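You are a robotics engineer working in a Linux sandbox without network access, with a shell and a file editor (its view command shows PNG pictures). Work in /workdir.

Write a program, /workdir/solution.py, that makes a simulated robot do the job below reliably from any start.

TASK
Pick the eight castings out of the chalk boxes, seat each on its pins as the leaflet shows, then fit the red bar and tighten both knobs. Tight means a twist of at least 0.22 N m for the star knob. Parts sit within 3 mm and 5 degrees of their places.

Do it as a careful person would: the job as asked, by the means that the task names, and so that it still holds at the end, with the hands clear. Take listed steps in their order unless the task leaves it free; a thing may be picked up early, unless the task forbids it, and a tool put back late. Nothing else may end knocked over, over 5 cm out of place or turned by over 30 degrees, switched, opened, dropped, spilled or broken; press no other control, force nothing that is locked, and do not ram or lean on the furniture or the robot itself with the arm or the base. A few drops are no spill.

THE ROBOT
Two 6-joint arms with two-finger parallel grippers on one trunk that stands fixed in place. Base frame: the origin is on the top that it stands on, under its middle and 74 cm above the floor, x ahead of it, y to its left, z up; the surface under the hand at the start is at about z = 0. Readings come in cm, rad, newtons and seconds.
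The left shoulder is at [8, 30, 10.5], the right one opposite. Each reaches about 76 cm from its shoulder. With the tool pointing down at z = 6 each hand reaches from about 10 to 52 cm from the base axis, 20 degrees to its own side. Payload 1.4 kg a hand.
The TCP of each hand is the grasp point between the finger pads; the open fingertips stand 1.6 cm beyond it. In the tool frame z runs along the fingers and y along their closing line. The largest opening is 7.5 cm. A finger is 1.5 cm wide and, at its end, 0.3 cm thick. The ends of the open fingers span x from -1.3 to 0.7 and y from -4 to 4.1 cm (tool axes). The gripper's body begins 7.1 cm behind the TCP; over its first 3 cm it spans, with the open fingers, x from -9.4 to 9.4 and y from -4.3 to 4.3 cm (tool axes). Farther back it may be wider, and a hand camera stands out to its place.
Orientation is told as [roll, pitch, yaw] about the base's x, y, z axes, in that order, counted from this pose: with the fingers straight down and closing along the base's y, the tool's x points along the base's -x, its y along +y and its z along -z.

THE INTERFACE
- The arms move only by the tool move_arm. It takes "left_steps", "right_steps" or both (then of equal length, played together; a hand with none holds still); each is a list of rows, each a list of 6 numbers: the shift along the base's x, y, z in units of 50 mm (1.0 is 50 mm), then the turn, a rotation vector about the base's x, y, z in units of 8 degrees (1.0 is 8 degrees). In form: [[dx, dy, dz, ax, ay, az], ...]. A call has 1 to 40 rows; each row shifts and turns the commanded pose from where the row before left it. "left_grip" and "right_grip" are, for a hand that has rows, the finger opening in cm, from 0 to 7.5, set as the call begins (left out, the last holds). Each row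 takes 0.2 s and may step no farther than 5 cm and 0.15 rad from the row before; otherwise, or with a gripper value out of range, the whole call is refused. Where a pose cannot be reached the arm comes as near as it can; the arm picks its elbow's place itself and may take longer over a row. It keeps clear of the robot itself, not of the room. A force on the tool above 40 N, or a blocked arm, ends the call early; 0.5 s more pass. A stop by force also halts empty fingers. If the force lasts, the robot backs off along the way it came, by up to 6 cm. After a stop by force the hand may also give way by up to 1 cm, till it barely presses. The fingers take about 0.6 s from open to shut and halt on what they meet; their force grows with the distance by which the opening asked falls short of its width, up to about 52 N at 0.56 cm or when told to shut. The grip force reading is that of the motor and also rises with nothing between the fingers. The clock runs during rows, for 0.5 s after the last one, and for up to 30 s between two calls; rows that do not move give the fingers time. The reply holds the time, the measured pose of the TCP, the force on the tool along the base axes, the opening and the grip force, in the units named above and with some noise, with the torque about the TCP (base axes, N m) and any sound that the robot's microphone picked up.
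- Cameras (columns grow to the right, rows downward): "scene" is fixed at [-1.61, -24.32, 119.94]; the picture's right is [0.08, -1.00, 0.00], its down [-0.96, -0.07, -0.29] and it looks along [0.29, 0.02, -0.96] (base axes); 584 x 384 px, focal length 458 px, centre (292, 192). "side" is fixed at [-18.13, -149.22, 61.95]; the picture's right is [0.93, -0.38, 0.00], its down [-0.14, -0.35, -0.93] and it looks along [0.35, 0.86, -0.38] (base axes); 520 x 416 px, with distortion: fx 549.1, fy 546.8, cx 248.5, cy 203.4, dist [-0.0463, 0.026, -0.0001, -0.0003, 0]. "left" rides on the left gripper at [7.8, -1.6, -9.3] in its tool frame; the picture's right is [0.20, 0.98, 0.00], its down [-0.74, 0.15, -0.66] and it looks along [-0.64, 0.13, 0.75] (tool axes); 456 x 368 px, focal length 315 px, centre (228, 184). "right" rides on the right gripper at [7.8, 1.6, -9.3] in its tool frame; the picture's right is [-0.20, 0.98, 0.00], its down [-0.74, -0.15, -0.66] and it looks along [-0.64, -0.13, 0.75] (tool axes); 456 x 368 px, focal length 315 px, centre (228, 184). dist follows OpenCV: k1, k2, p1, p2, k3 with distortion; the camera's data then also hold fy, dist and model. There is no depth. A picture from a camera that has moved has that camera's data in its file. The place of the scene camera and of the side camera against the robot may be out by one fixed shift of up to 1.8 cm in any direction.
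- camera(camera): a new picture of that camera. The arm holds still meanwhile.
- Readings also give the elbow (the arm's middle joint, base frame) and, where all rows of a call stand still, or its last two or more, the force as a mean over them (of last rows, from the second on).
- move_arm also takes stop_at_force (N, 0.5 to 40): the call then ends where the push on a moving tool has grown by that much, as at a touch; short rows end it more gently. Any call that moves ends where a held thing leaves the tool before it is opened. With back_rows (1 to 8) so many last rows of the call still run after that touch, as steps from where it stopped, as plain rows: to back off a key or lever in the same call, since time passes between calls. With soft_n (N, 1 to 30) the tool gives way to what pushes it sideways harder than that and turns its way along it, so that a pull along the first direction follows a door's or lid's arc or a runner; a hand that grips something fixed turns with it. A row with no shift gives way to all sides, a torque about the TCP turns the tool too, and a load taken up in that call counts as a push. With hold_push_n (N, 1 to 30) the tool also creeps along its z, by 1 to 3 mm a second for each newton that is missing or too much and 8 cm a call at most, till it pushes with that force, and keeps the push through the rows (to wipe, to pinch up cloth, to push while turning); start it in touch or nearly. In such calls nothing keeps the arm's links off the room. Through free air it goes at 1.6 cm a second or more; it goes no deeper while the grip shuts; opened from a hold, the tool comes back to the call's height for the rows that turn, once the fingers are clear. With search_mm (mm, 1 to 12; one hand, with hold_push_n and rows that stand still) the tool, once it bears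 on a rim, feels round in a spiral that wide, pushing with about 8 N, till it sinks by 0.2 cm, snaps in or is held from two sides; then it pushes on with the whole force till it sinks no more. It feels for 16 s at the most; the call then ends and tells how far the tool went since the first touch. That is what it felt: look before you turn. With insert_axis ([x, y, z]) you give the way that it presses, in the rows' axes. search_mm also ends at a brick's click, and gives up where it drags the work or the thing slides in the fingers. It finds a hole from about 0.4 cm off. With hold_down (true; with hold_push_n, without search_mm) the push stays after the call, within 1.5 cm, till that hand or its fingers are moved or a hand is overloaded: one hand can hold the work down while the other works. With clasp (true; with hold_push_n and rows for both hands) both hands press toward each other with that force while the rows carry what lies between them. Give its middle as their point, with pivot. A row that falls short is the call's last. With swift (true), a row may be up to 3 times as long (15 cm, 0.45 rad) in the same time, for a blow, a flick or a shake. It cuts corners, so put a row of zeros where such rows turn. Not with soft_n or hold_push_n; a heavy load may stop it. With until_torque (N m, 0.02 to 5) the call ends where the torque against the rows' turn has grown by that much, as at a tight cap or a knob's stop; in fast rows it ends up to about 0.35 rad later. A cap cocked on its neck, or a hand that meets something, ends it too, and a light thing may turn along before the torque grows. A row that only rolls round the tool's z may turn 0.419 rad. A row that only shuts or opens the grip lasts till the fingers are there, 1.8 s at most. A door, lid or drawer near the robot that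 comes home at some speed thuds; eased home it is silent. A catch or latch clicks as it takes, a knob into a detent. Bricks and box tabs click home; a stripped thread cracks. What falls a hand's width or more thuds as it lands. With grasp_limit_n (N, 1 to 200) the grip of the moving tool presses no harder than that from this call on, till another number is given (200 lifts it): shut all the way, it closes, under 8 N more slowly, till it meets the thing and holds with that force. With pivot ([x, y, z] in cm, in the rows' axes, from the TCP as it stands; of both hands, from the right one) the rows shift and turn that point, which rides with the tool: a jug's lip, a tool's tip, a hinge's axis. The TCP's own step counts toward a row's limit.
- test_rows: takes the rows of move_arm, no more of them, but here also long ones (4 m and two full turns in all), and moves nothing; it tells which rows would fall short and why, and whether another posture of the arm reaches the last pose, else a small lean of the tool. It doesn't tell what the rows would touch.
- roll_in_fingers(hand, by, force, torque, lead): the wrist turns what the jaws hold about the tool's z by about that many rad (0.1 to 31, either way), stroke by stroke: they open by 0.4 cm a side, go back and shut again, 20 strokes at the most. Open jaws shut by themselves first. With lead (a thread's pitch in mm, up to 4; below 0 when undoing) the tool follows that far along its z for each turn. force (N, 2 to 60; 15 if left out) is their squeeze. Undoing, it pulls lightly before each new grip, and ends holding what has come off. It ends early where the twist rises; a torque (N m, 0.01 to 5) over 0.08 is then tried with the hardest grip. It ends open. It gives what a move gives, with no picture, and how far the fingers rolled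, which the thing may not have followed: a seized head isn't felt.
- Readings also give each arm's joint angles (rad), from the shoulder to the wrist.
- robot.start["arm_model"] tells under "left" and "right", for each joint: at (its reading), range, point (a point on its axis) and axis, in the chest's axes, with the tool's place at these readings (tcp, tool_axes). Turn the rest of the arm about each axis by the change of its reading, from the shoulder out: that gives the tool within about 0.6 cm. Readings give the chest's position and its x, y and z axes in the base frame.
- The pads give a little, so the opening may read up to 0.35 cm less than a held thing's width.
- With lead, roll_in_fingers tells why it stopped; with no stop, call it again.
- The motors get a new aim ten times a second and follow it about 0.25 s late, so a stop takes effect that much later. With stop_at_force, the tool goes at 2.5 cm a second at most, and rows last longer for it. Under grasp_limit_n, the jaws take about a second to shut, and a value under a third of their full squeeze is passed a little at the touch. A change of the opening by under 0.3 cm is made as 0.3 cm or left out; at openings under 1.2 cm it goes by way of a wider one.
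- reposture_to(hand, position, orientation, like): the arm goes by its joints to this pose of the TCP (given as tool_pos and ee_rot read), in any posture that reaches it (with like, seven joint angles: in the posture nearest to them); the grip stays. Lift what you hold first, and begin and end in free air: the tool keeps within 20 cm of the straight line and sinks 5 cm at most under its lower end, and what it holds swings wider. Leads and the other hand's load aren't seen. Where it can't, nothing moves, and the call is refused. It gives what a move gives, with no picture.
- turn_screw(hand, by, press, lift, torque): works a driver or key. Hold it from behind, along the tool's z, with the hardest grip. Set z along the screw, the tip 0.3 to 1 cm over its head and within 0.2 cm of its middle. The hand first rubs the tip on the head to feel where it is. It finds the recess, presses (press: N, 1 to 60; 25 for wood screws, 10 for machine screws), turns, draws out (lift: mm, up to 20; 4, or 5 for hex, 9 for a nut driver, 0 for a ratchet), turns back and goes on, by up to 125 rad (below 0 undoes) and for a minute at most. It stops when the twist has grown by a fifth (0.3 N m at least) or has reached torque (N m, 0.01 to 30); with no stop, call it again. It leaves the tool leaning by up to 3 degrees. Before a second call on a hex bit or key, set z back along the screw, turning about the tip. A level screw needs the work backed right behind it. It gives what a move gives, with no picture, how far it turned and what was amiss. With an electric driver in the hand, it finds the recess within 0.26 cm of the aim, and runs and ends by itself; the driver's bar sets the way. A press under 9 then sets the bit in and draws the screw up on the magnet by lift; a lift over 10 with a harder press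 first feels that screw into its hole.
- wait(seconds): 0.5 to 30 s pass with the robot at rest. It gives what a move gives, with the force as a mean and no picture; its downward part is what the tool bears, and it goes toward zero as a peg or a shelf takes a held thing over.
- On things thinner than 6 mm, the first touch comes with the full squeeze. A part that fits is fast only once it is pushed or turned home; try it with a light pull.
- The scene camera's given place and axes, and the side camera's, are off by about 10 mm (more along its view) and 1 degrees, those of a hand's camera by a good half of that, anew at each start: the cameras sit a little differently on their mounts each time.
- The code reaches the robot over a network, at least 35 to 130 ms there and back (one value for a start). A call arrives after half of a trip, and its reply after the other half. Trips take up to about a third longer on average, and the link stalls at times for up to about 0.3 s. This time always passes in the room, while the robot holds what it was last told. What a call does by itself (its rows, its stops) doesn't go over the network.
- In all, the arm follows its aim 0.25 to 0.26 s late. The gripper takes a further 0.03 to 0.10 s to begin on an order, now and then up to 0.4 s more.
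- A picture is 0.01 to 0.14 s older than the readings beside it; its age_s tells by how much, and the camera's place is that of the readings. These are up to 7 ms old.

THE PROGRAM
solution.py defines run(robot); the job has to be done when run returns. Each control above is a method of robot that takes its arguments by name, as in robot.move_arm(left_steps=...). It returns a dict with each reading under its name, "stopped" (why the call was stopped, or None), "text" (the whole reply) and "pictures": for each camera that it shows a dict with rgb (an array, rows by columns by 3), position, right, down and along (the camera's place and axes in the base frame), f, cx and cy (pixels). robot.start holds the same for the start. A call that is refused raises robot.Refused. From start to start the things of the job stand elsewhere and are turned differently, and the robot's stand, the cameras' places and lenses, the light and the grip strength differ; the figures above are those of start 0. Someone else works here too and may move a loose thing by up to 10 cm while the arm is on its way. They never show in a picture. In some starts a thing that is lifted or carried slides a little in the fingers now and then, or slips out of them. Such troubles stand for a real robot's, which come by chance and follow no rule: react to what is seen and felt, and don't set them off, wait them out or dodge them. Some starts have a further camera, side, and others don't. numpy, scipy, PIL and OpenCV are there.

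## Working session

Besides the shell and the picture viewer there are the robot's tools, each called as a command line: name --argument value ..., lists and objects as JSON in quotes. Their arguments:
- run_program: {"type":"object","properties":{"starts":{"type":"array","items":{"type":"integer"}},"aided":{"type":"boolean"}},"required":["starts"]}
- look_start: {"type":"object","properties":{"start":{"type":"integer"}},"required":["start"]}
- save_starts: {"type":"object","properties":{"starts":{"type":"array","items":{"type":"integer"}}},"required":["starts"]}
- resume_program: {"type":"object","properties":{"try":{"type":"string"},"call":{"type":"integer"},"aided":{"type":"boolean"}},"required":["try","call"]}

Start 0 reads:
time_s: 0.0
left_tool_pos: [39.84, 29.26, 11.56]
left_ee_rot: [-0.016, 0.002, 0.005]
left_wrist_force: [-0.1, -0.4, 0.1]
left_torque: [0.01, 0.01, 0.0]
left_finger_gap: 7.51
left_grasp_force: 0.1
left_joint angles: [0.012, 0.433, 0.0, 1.333, 1.375, 1.555, 0.017]
left_elbow: [19.11, 29.78, 34.48]
right_tool_pos: [16.22, -53.5, 12.22]
right_ee_rot: [0.016, 0.017, -0.016]
right_wrist_force: [0.2, 0.1, 0.5]
right_torque: [0.04, -0.01, -0.02]
right_finger_gap: 7.51
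right_grasp_force: 0.1
right_joint angles: [-1.012, 0.04, 0.0, 1.799, 1.325, 1.576, -0.997]
right_elbow: [7.59, -32.61, 36.9]
chest position: [0.0, -0.01, 10.51]
chest axes: [[1.0, 0.0, 0.0], [0.0, 1.0, 0.0], [0.0, 0.0, 1.0]]
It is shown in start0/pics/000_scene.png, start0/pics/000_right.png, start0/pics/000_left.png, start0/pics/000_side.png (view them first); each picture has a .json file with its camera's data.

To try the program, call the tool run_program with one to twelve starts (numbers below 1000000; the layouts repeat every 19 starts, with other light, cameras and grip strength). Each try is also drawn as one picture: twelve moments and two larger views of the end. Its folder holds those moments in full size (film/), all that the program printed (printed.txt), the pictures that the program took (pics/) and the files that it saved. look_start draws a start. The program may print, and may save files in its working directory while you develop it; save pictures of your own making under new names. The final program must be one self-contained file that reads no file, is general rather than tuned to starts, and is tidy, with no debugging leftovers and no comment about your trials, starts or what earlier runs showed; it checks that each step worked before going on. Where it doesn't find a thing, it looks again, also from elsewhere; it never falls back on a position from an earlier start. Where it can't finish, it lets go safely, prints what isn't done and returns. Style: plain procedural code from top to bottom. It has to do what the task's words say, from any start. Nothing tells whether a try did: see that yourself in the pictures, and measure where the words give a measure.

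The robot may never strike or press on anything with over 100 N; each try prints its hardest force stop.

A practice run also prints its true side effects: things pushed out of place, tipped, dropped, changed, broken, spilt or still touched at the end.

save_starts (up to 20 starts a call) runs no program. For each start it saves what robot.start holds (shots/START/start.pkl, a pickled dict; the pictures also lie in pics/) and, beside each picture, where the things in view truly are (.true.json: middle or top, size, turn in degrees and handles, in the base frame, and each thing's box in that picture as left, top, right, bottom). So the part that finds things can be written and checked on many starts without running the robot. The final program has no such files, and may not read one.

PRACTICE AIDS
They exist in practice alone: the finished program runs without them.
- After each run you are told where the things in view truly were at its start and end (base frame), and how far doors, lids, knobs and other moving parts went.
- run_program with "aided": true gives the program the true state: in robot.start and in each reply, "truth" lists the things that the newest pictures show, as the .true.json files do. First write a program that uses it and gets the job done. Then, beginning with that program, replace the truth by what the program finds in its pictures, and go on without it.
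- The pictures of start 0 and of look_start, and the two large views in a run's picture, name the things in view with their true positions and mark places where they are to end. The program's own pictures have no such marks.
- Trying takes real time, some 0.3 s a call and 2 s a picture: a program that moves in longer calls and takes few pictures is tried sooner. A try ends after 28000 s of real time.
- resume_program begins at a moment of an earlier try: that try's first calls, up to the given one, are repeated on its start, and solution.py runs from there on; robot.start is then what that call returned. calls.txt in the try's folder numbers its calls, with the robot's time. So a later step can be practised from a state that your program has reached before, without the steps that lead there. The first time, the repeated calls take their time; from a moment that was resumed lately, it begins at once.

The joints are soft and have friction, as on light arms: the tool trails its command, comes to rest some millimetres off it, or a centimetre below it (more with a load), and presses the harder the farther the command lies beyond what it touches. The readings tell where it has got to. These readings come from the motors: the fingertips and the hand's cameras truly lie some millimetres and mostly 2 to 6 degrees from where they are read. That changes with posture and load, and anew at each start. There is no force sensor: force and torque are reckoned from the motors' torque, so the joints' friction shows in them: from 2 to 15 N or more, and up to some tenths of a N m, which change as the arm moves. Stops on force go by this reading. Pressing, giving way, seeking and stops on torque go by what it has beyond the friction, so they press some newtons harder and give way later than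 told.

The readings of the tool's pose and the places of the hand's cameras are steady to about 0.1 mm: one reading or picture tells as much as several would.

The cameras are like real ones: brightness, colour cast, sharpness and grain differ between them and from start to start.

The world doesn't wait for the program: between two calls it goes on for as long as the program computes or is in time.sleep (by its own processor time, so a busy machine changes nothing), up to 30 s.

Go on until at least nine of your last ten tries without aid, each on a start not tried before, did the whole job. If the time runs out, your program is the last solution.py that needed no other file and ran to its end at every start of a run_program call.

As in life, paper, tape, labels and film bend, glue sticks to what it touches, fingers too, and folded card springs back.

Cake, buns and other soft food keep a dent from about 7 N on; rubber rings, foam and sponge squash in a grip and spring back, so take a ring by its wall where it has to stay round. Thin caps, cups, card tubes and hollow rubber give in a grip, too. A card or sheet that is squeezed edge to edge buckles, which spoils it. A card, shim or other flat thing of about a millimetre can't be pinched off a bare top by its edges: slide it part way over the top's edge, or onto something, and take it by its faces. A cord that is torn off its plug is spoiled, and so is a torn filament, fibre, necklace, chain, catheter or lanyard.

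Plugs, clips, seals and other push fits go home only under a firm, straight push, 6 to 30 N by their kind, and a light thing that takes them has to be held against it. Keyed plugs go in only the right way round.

```bash
cd /workdir; ls -laR . | head -50; cat start0/pics/*.json; nproc; free -g; python3 -c "import cv2, scipy, numpy; print(cv2.__version__, scipy.__version__, numpy.__version__)"
```

```text
.:
total 16
drwxr-xr-x  4 agent agent 4096 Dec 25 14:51 .
drwxr-xr-x 22 root  root  4096 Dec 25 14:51 ..
drwxr-xr-x  2 agent agent 4096 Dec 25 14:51 pics
drwxr-xr-x  3 agent agent 4096 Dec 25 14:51 start0

./pics:
total 8
drwxr-xr-x 2 agent agent 4096 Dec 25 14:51 .
drwxr-xr-x 4 agent agent 4096 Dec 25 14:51 ..

./start0:
total 12
drwxr-xr-x 3 agent agent 4096 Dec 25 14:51 .
drwxr-xr-x 4 agent agent 4096 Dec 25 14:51 ..
drwxr-xr-x 2 agent agent 4096 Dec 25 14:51 pics

./start0/pics:
total 1108
drwxr-xr-x 2 agent agent   4096 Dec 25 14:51 .
drwxr-xr-x 3 agent agent   4096 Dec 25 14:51 ..
-rw-r--r-- 1 agent agent    194 Jan  1  1970 000_left.json
-rw-r--r-- 1 agent agent 198173 Jan  1  1970 000_left.png
-rw-r--r-- 1 agent agent    194 Jan  1  1970 000_right.json
-rw-r--r-- 1 agent agent 206489 Jan  1  1970 000_right.png
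-rw-r--r-- 1 agent agent    195 Jan  1  1970 000_scene.json
-rw-r--r-- 1 agent agent 341393 Jan  1  1970 000_scene.png
-rw-r--r-- 1 agent agent    277 Jan  1  1970 000_side.json
-rw-r--r-- 1 agent agent 354420 Jan  1  1970 000_side.png
{"position": [32.17, 27.85, 20.96], "right": [-0.2095, 0.9778, -0.0146], "down": [0.7384, 0.1679, 0.6531], "along": [0.641, 0.126, -0.7571], "f": 314.7, "cx": 228.0, "cy": 184.0, "age_s": 0.022}{"position": [8.67, -52.03, 21.69], "right": [0.2171, 0.976, 0.0121], "down": [0.7467, -0.174, 0.6421], "along": [0.6288, -0.1304, -0.7666], "f": 314.7, "cx": 228.0, "cy": 184.0, "age_s": 0.025}{"position": [-1.61, -24.32, 119.94], "right": [0.0778, -0.997, 0.0], "down": [-0.9553, -0.0745, -0.286], "along": [0.2851, 0.0222, -0.9582], "f": 458.2, "cx": 292.0, "cy": 192.0, "age_s": 0.083}{"position": [-18.13, -149.22, 61.95], "right": [0.9269, -0.3754, 0.0], "down": [-0.1409, -0.3478, -0.9269], "along": [0.3479, 0.8591, -0.3753], "f": 549.1, "cx": 248.5, "cy": 203.4, "fy": 546.8, "dist": [-0.0463, 0.026, -0.0001, -0.0003, 0], "model": "radial", "age_s": 0.063}2
               total        used        free      shared  buff/cache   available
Mem:               3           0           3           0           0           3
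Swap:              0           0           0
4.12.0 1.16.1 2.3.5
```

View /workdir/start0/pics/000_scene.png

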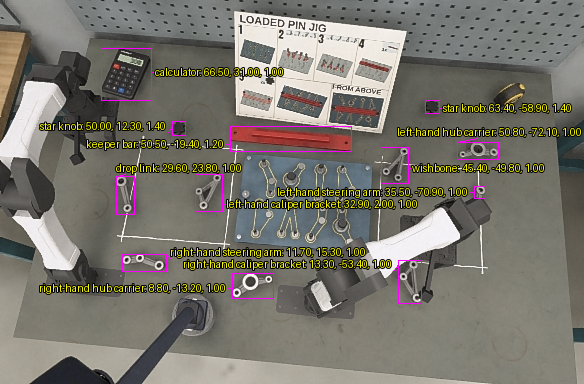

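View /workdir/start0/pics/000_right.png

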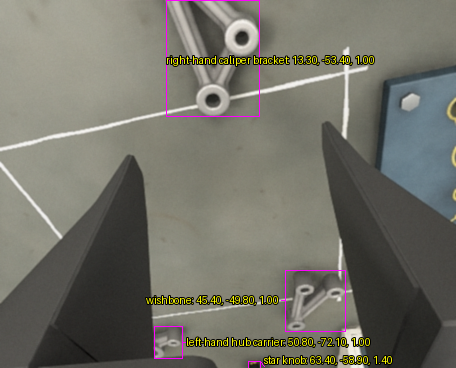

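View /workdir/start0/pics/000_left.png

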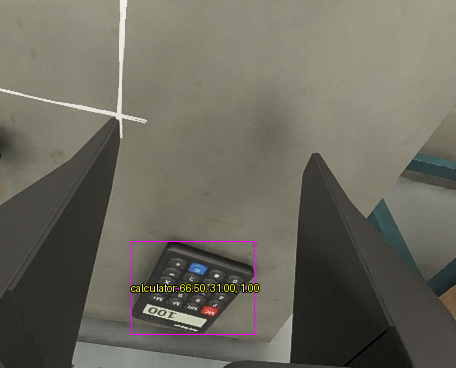

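View /workdir/start0/pics/000_side.png

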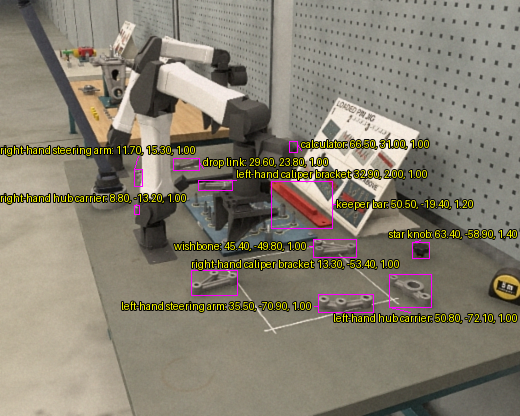

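save_starts --starts '[0,1,2,3,4,5,6,7,8,9,10,11,12,13,14,15,16,17,18]'

```text
shots/0: start.pkl, pics/000_scene.true.json, pics/000_right.true.json, pics/000_left.true.json, pics/000_side.true.json
shots/1: start.pkl, pics/000_scene.true.json, pics/000_right.true.json, pics/000_left.true.json, pics/000_side.true.json
shots/2: start.pkl, pics/000_scene.true.json, pics/000_right.true.json, pics/000_left.true.json, pics/000_side.true.json
shots/3: start.pkl, pics/000_scene.true.json, pics/000_right.true.json, pics/000_left.true.json, pics/000_side.true.json
shots/4: start.pkl, pics/000_scene.true.json, pics/000_right.true.json, pics/000_left.true.json, pics/000_side.true.json
shots/5: start.pkl, pics/000_scene.true.json, pics/000_right.true.json, pics/000_left.true.json, pics/000_side.true.json
shots/6: start.pkl, pics/000_scene.true.json, pics/000_right.true.json, pics/000_left.true.json, pics/000_side.true.json
shots/7: start.pkl, pics/000_scene.true.json, pics/000_right.true.json, pics/000_left.true.json, pics/000_side.true.json
shots/8: start.pkl, pics/000_scene.true.json, pics/000_right.true.json, pics/000_left.true.json, pics/000_side.true.json
shots/9: start.pkl, pics/000_scene.true.json, pics/000_right.true.json, pics/000_left.true.json, pics/000_side.true.json
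shots/10: start.pkl, pics/000_scene.true.json, pics/000_right.true.json, pics/000_left.true.json, pics/000_side.true.json
shots/11: start.pkl, pics/000_scene.true.json, pics/000_right.true.json, pics/000_left.true.json, pics/000_side.true.json
shots/12: start.pkl, pics/000_scene.true.json, pics/000_right.true.json, pics/000_left.true.json, pics/000_side.true.json
shots/13: start.pkl, pics/000_scene.true.json, pics/000_right.true.json, pics/000_left.true.json, pics/000_side.true.json
shots/14: start.pkl, pics/000_scene.true.json, pics/000_right.true.json, pics/000_left.true.json, pics/000_side.true.json
shots/15: start.pkl, pics/000_scene.true.json, pics/000_right.true.json, pics/000_left.true.json, pics/000_side.true.json
shots/16: start.pkl, pics/000_scene.true.json, pics/000_right.true.json, pics/000_left.true.json, pics/000_side.true.json
shots/17: start.pkl, pics/000_scene.true.json, pics/000_right.true.json, pics/000_left.true.json, pics/000_side.true.json
shots/18: start.pkl, pics/000_scene.true.json, pics/000_right.true.json, pics/000_left.true.json, pics/000_side.true.json
```

```bash
cd /workdir; ls -R shots/0; cat shots/0/pics/000_scene.true.json | python3 -m json.tool --compact; python3 -c "
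import pickle
d=pickle.load(open('shots/0/start.pkl','rb'))
for k,v in d.items():
    if k=='pictures':
        for c,p in v.items(): print(c,{a:(b if a!='rgb' else b.shape) for a,b in p.items()})
    else: print(k,repr(v))
"; pip list 2>/dev/null
```

```text
shots/0:
pics
start.pkl

shots/0/pics:
000_left.json
000_left.png
000_left.true.json
000_right.json
000_right.png
000_right.true.json
000_scene.json
000_scene.png
000_scene.true.json
000_side.json
000_side.png
000_side.true.json
{"time_s":0.0,"things":[{"name":"left-hand steering arm","centre":[35.5,-70.9,1.0],"size":[4.9,10.5,2.0],"yaw":-126.0,"tilt":0,"foot_top_z":[0.0,2.0],"box":[474,186,485,198]},{"name":"right-hand hub carrier","centre":[8.8,-13.2,1.0],"size":[5.4,10.4,2.0],"yaw":-136.0,"tilt":0,"foot_top_z":[0.0,2.0],"box":[232,273,273,298]},{"name":"drop link","centre":[29.6,23.8,1.0],"size":[3.0,10.6,2.0],"yaw":-66.0,"tilt":0,"foot_top_z":[0.0,2.0],"box":[116,176,134,214]},{"name":"right-hand caliper bracket","centre":[13.3,-53.4,1.0],"size":[5.0,10.6,2.0],"yaw":97.0,"tilt":0,"foot_top_z":[0.0,2.0],"box":[398,260,421,303]},{"name":"left-hand caliper bracket","centre":[32.9,2.0,1.0],"size":[5.0,10.6,2.0],"yaw":-108.0,"tilt":0,"foot_top_z":[0.0,2.0],"box":[195,174,222,211]},{"name":"wishbone","centre":[45.4,-49.8,1.0],"size":[5.6,9.9,2.0],"yaw":66.0,"tilt":0,"foot_top_z":[0.0,2.0],"box":[381,147,408,183]},{"name":"right-hand steering arm","centre":[11.7,15.3,1.0],"size":[4.9,10.5,2.0],"yaw":-167.0,"tilt":0,"foot_top_z":[0.0,2.0],"box":[122,254,166,271]},{"name":"left-hand hub carrier","centre":[50.8,-72.1,1.0],"size":[5.4,10.4,2.0],"yaw":-7.0,"tilt":0,"foot_top_z":[0.0,2.0],"box":[457,142,498,159]},{"name":"keeper bar","centre":[50.5,-19.4,1.2],"size":[34.4,4.4,2.4],"yaw":-90.0,"tilt":0,"foot_top_z":[0.0,2.4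],"box":[230,126,351,151]},{"name":"star knob","centre":[50.0,12.3,1.4],"size":[3.8,3.5,2.7],"yaw":14.0,"tilt":0,"foot_top_z":[0.0,2.7],"box":[172,121,185,135]},{"name":"star knob","centre":[63.4,-58.9,1.4],"size":[3.8,3.5,2.7],"yaw":2.0,"tilt":0,"foot_top_z":[0.0,2.7],"box":[425,100,439,113]},{"name":"calculator","centre":[66.5,31.0,1.0],"size":[10.0,14.5,2.0],"yaw":-102.0,"tilt":0,"foot_top_z":[0.0,2.0],"box":[101,48,151,100]}]}
stopped None
text 'time_s: 0.0\nleft_tool_pos: [39.84, 29.26, 11.56]\nleft_ee_rot: [-0.016, 0.002, 0.005]\nleft_wrist_force: [-0.1, -0.4, 0.1]\nleft_torque: [0.01, 0.01, 0.0]\nleft_finger_gap: 7.51\nleft_grasp_force: 0.1\nleft_joint angles: [0.012, 0.433, 0.0, 1.333, 1.375, 1.555, 0.017]\nleft_elbow: [19.11, 29.78, 34.48]\nright_tool_pos: [16.22, -53.5, 12.22]\nright_ee_rot: [0.016, 0.017, -0.016]\nright_wrist_force: [0.2, 0.1, 0.5]\nright_torque: [0.04, -0.01, -0.02]\nright_finger_gap: 7.51\nright_grasp_force: 0.1\nright_joint angles: [-1.012, 0.04, 0.0, 1.799, 1.325, 1.576, -0.997]\nright_elbow: [7.59, -32.61, 36.9]\nchest position: [0.0, -0.01, 10.51]\nchest axes: [[1.0, 0.0, 0.0], [0.0, 1.0, 0.0], [0.0, 0.0, 1.0]]'
time_s 0.0
left_tool_pos [39.84, 29.26, 11.56]
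left_ee_rot [-0.016, 0.002, 0.005]
left_wrist_force [-0.1, -0.4, 0.1]
left_torque [0.01, 0.01, 0.0]
left_finger_gap 7.51
left_grasp_force 0.1
left_joint angles [0.012, 0.433, 0.0, 1.333, 1.375, 1.555, 0.017]
left_elbow [19.11, 29.78, 34.48]
right_tool_pos [16.22, -53.5, 12.22]
right_ee_rot [0.016, 0.017, -0.016]
right_wrist_force [0.2, 0.1, 0.5]
right_torque [0.04, -0.01, -0.02]
right_finger_gap 7.51
right_grasp_force 0.1
right_joint angles [-1.012, 0.04, 0.0, 1.799, 1.325, 1.576, -0.997]
right_elbow [7.59, -32.61, 36.9]
chest position [0.0, -0.01, 10.51]
chest axes [[1.0, 0.0, 0.0], [0.0, 1.0, 0.0], [0.0, 0.0, 1.0]]
scene {'position': array([ -1.61, -24.32, 119.94]), 'right': array([ 0.0778, -0.997 ,  0.    ]), 'down': array([-0.9553, -0.0745, -0.286 ]), 'along': array([ 0.2851,  0.0222, -0.9582]), 'f': 458.2, 'cx': 292.0, 'cy': 192.0, 'age_s': 0.083, 'rgb': (384, 584, 3)}
right {'position': array([  8.67, -52.03,  21.69]), 'right': array([0.2171, 0.976 , 0.0121]), 'down': array([ 0.7467, -0.174 ,  0.6421]), 'along': array([ 0.6288, -0.1304, -0.7666]), 'f': 314.7, 'cx': 228.0, 'cy': 184.0, 'age_s': 0.025, 'rgb': (368, 456, 3)}
left {'position': array([32.17, 27.85, 20.96]), 'right': array([-0.2095,  0.9778, -0.0146]), 'down': array([0.7384, 0.1679, 0.6531]), 'along': array([ 0.641 ,  0.126 , -0.7571]), 'f': 314.7, 'cx': 228.0, 'cy': 184.0, 'age_s': 0.022, 'rgb': (368, 456, 3)}
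side {'position': array([ -18.13, -149.22,   61.95]), 'right': array([ 0.9269, -0.3754,  0.    ]), 'down': array([-0.1409, -0.3478, -0.9269]), 'along': array([ 0.3479,  0.8591, -0.3753]), 'f': 549.1, 'cx': 248.5, 'cy': 203.4, 'fy': 546.8, 'dist': array([-0.0463,  0.026 , -0.0001, -0.0003,  0.    ]), 'model': 'radial', 'age_s': 0.063, 'rgb': (416, 520, 3)}
arm_model {'left': {'at': [0.01204, 0.43354, 0.0, 1.33343, 1.37619, 1.55579, 0.01798], 'range': [[-2.58309, 3.01942], [-1.53589, 2.05949], [0.0, 0.0], [0.03491, 3.05433], [-1.53589, 1.53589], [0.03491, 3.10669], [-2.05949, 2.05949]], 'point': [[6.0, 30.0, -4.09], [8.0, 29.97, 0.0], [8.0, 29.97, 0.0], [19.09, 29.84, 23.96], [44.29, 29.54, 25.07], [48.22, 29.49, 17.67], [44.27, 29.49, 14.14]], 'axis': [[0.0, 0.0, -1.0], [0.012, 0.9999, 0.0], [0.0, 0.0, 0.0], [0.012, 0.9999, 0.0], [0.012, 0.9999, 0.0], [0.9999, -0.012, -0.0015], [0.0017, 0.015, 0.9999]], 'slides': [False, False, False, False, False, False, False], 'tcp': [39.85, 29.27, 1.05], 'tool_axes': [[-1.0, -0.006, 0.0018], [-0.006, 0.9999, -0.015], [-0.0017, -0.015, -0.9999]]}, 'right': {'at': [-1.01247, 0.04032, 0.0, 1.79891, 1.32523, 1.57603, -0.99728], 'range': [[-2.58309, 3.01942], [-1.53589, 2.05949], [0.0, 0.0], [0.03491, 3.05433], [-1.53589, 1.53589], [0.03491, 3.10669], [-2.05949, 2.05949]], 'point': [[6.0, -30.0, -4.09], [7.06, -31.69, 0.0], [7.06, -31.69, 0.0], [7.62, -32.6, 26.38], [20.98, -53.98, 25.67], [22.99, -57.19, 18.18], [20.84, -53.78, 14.75]], 'axis': [[0.0, 0.0, 1.0], [0.8481, 0.5298, 0.0], [0.0, 0.0, 0.0], [0.8481, 0.5298, 0.0], [0.8481, 0.5298, 0.0], [-0.5297, 0.8479, 0.0227], [-0.0164, 0.0165, -0.9997]], 'slides': [False, False, False, False, False, False, False], 'tcp': [16.22, -53.5, 1.72], 'tool_axes': [[-0.9998, 0.0149, 0.0167], [0.0152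, 0.9998, 0.0162], [-0.0164, 0.0165, -0.9997]]}}
```

```bash
cd /workdir; mkdir -p v; python3 -c "
import pickle,cv2,numpy as np
d=pickle.load(open('shots/0/start.pkl','rb'))
im=d['pictures']['scene']['rgb'][:,:,::-1]
cv2.imwrite('v/s0.png',cv2.resize(im,None,fx=3,fy=3,interpolation=cv2.INTER_CUBIC))
cv2.imwrite('v/s0c.png',cv2.resize(im[0:260,210:420],None,fx=6,fy=6,interpolation=cv2.INTER_CUBIC))
"
```

```text
(no output)
```

View /workdir/v/s0.png

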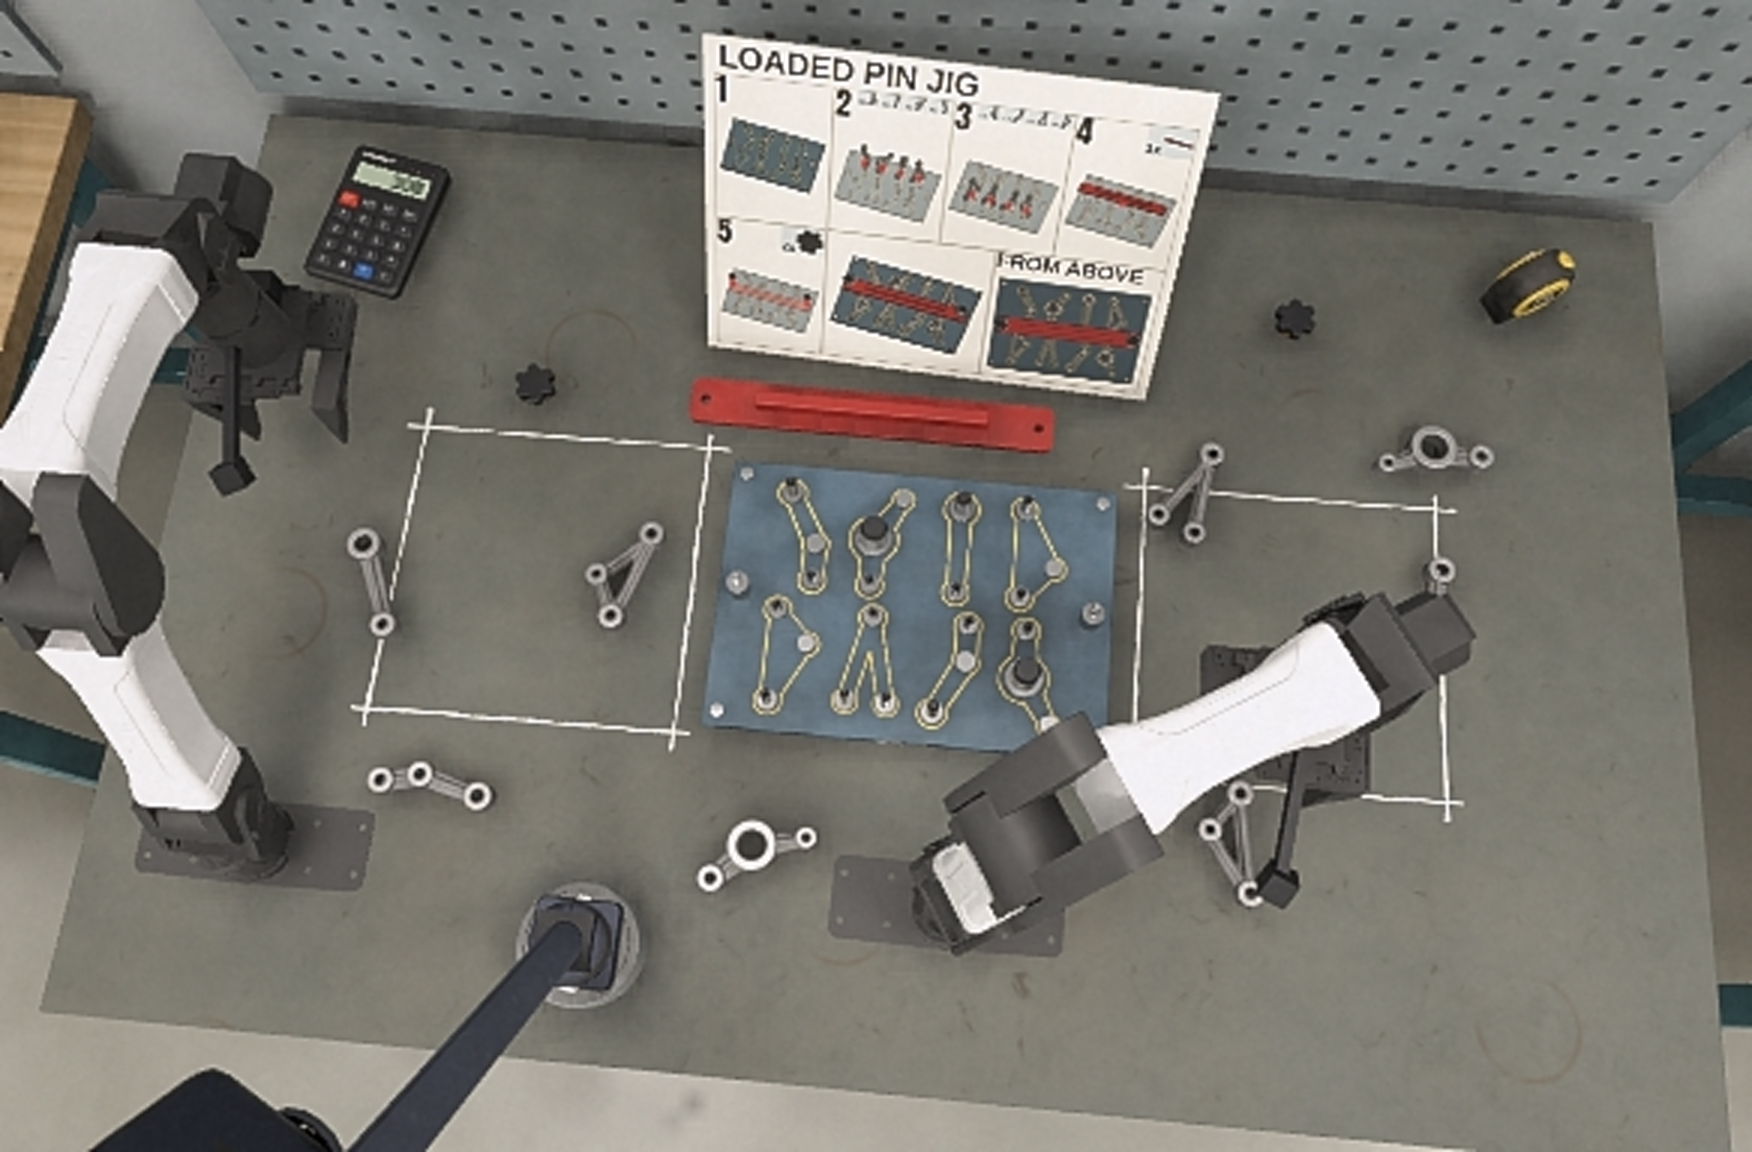

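View /workdir/v/s0c.png

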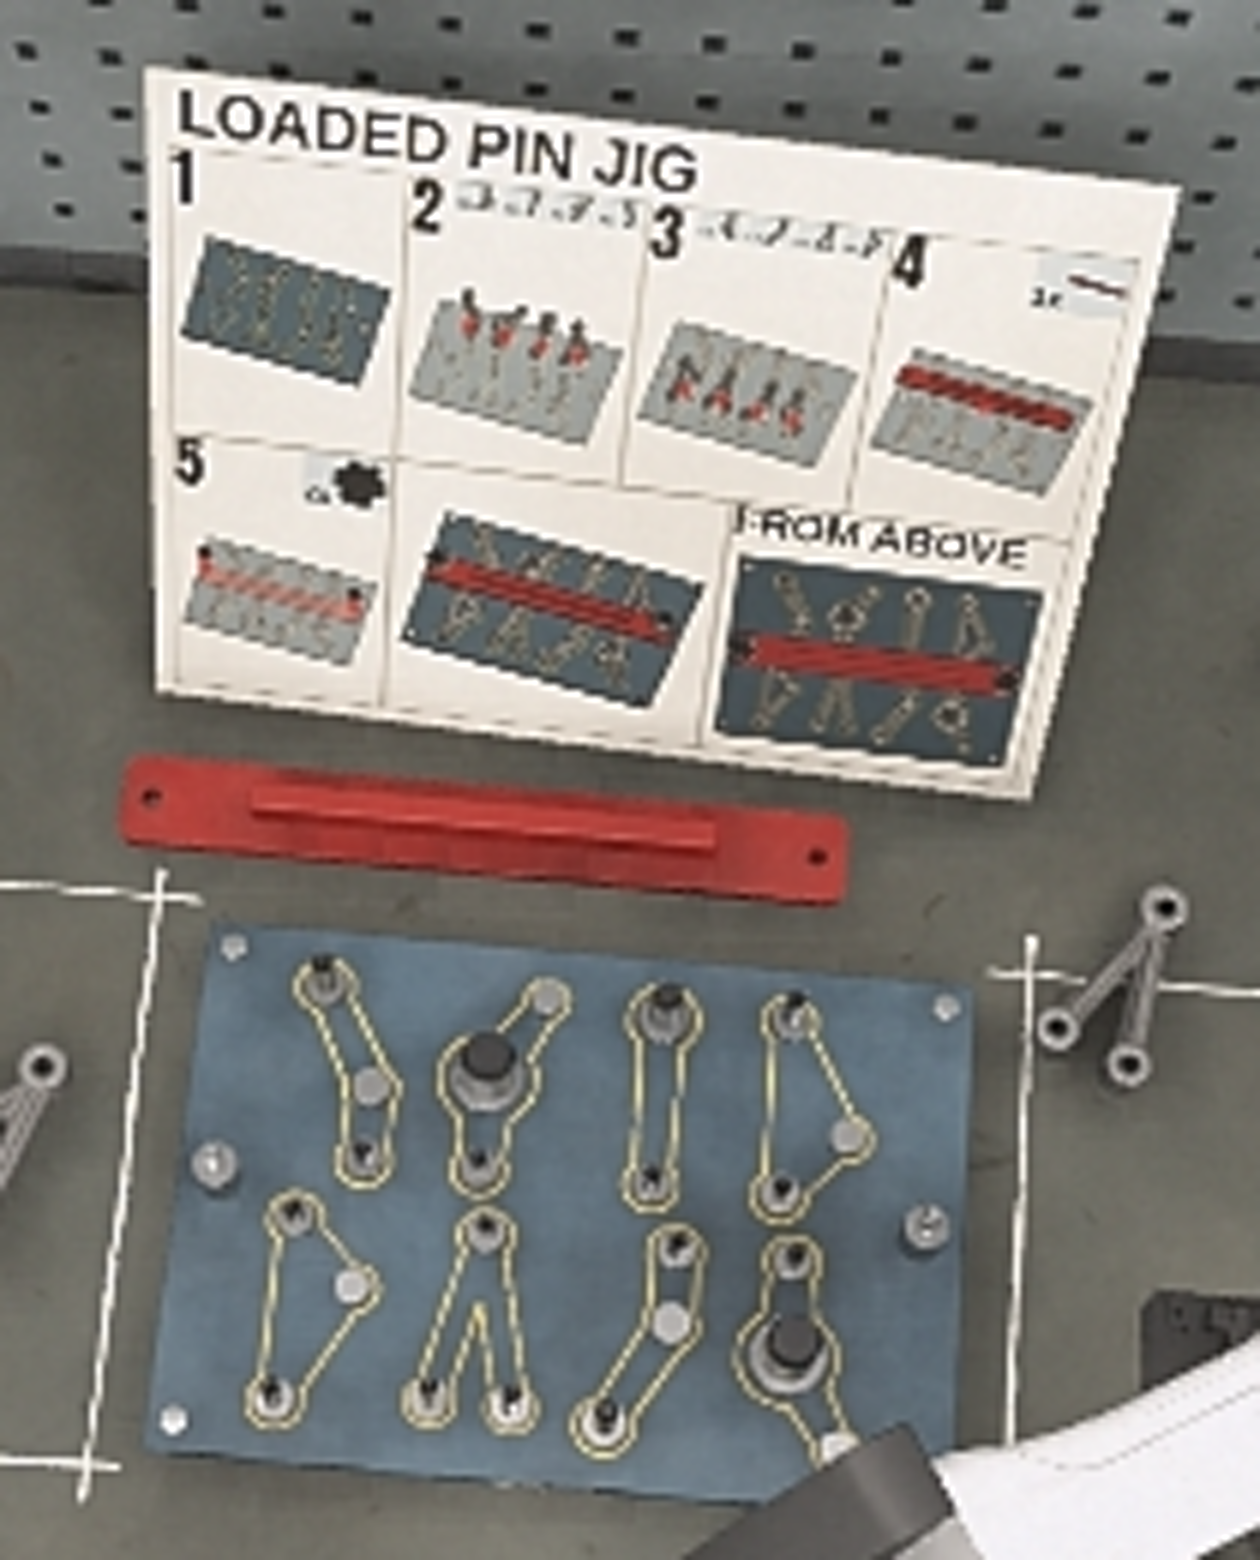

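```bash
cd /workdir; python3 -c "
import pickle,cv2,numpy as np
ims=[]
for s in range(19):
    d=pickle.load(open(f'shots/{s}/start.pkl','rb'))
    im=d['pictures']['scene']['rgb'][:,:,::-1].copy()
    print(s,im.shape,list(d['pictures']),d['pictures']['scene']['position'],d['pictures']['scene']['f'],d['pictures']['left']['f'],d['pictures']['left']['rgb'].shape, d['left_tool_pos'],d['right_tool_pos'],d['chest position'])
    cv2.putText(im,str(s),(5,25),0,0.9,(0,255,255),2)
    ims.append(cv2.resize(im,(876,576),interpolation=cv2.INTER_CUBIC))
ims.append(ims[0]*0)
for k in range(5):
    g=ims[4*k:4*k+4]
    cv2.imwrite(f'v/m{k}.png',np.vstack([np.hstack(g[:2]),np.hstack(g[2:])]))
"
```

```text
0 (384, 584, 3) ['scene', 'right', 'left', 'side'] [ -1.61 -24.32 119.94] 458.2 314.7 (368, 456, 3) [39.84, 29.26, 11.56] [16.22, -53.5, 12.22] [0.0, -0.01, 10.51]
1 (384, 584, 3) ['scene', 'right', 'left', 'side'] [ -2.51 -38.39 116.24] 412.0 314.7 (368, 456, 3) [39.86, 29.3, 11.56] [39.94, -29.29, 12.26] [-0.0, 0.0, 10.51]
2 (384, 584, 3) ['scene', 'right', 'left', 'side'] [  5.52 -12.5  112.57] 368.5 314.7 (368, 456, 3) [39.86, 29.27, 11.6] [16.13, -53.47, 12.17] [-0.01, -0.0, 10.52]
3 (384, 584, 3) ['scene', 'right', 'left', 'side'] [ 56.06  44.75 147.73] 527.5 314.7 (368, 456, 3) [39.85, 29.3, 11.57] [40.1, -29.35, 12.24] [-0.0, -0.01, 10.5]
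4 (384, 584, 3) ['scene', 'right', 'left', 'side'] [  6.8   28.13 111.54] 369.2 314.7 (368, 456, 3) [39.99, 29.26, 11.53] [39.9, -29.24, 12.24] [0.0, 0.01, 10.5]
5 (384, 584, 3) ['scene', 'right', 'left', 'side'] [ 27.92   6.64 122.56] 305.4 314.7 (368, 456, 3) [8.37, 64.18, 11.1] [40.02, -29.25, 12.39] [0.01, -0.02, 10.5]
6 (384, 584, 3) ['scene', 'right', 'left', 'side'] [ -3.   -29.33 107.51] 407.5 314.7 (368, 456, 3) [39.92, 29.32, 11.58] [39.88, -29.26, 12.27] [-0.0, 0.01, 10.5]
7 (384, 584, 3) ['scene', 'right', 'left', 'side'] [  2.19  11.41 114.76] 383.9 314.7 (368, 456, 3) [39.55, 29.24, 11.89] [39.96, -29.28, 12.22] [-0.01, -0.01, 10.5]
8 (384, 584, 3) ['scene', 'right', 'left', 'side'] [ -8.16 -39.09 143.12] 527.5 314.7 (368, 456, 3) [39.9, 29.27, 11.64] [22.21, -50.53, 12.19] [0.0, 0.0, 10.49]
9 (384, 584, 3) ['scene', 'right', 'left', 'side'] [ -7.99  20.85 150.5 ] 527.5 314.7 (368, 456, 3) [18.78, 63.01, 10.81] [40.03, -29.37, 12.2] [-0.01, -0.01, 10.53]
10 (384, 584, 3) ['scene', 'right', 'left', 'side'] [  0.91  -7.63 119.39] 527.5 314.7 (368, 456, 3) [40.03, 29.26, 11.48] [18.69, -62.89, 11.56] [0.0, -0.01, 10.49]
11 (384, 584, 3) ['scene', 'right', 'left', 'side'] [ -8.51  21.88 116.02] 380.1 314.7 (368, 456, 3) [39.97, 29.2, 11.59] [39.87, -29.21, 12.3] [-0.0, -0.01, 10.51]
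12 (384, 584, 3) ['scene', 'right', 'left', 'side'] [  3.46 -17.45 110.08] 411.0 314.7 (368, 456, 3) [18.84, 62.94, 10.82] [40.05, -29.33, 12.28] [-0.02, -0.01, 10.5]
13 (384, 584, 3) ['scene', 'right', 'left', 'side'] [  1.11  26.3  116.64] 427.1 314.7 (368, 456, 3) [39.48, 29.21, 12.04] [39.97, -29.33, 12.24] [0.0, 0.01, 10.5]
14 (384, 584, 3) ['scene', 'right', 'left', 'side'] [  5.29   3.76 113.21] 338.8 314.7 (368, 456, 3) [39.99, 29.3, 11.57] [18.68, -62.7, 11.69] [-0.01, -0.0, 10.48]
15 (384, 584, 3) ['scene', 'right', 'left', 'side'] [ 10.08  -5.05 110.08] 473.2 314.7 (368, 456, 3) [39.92, 29.23, 11.57] [26.07, -47.15, 12.25] [-0.01, -0.01, 10.5]
16 (384, 584, 3) ['scene', 'right', 'left', 'side'] [ -7.74  38.09 116.51] 328.7 314.7 (368, 456, 3) [39.88, 29.23, 11.49] [39.89, -29.26, 12.2] [0.0, 0.0, 10.49]
17 (384, 584, 3) ['scene', 'right', 'left', 'side'] [-20.06  -1.64 150.07] 527.5 314.7 (368, 456, 3) [40.01, 29.23, 11.48] [40.04, -29.3, 12.17] [-0.01, -0.0, 10.5]
18 (384, 584, 3) ['scene', 'right', 'left', 'side'] [  5.41 -36.87 108.42] 326.2 314.7 (368, 456, 3) [39.86, 29.27, 11.61] [40.05, -29.29, 12.28] [-0.0, -0.01, 10.52]
```

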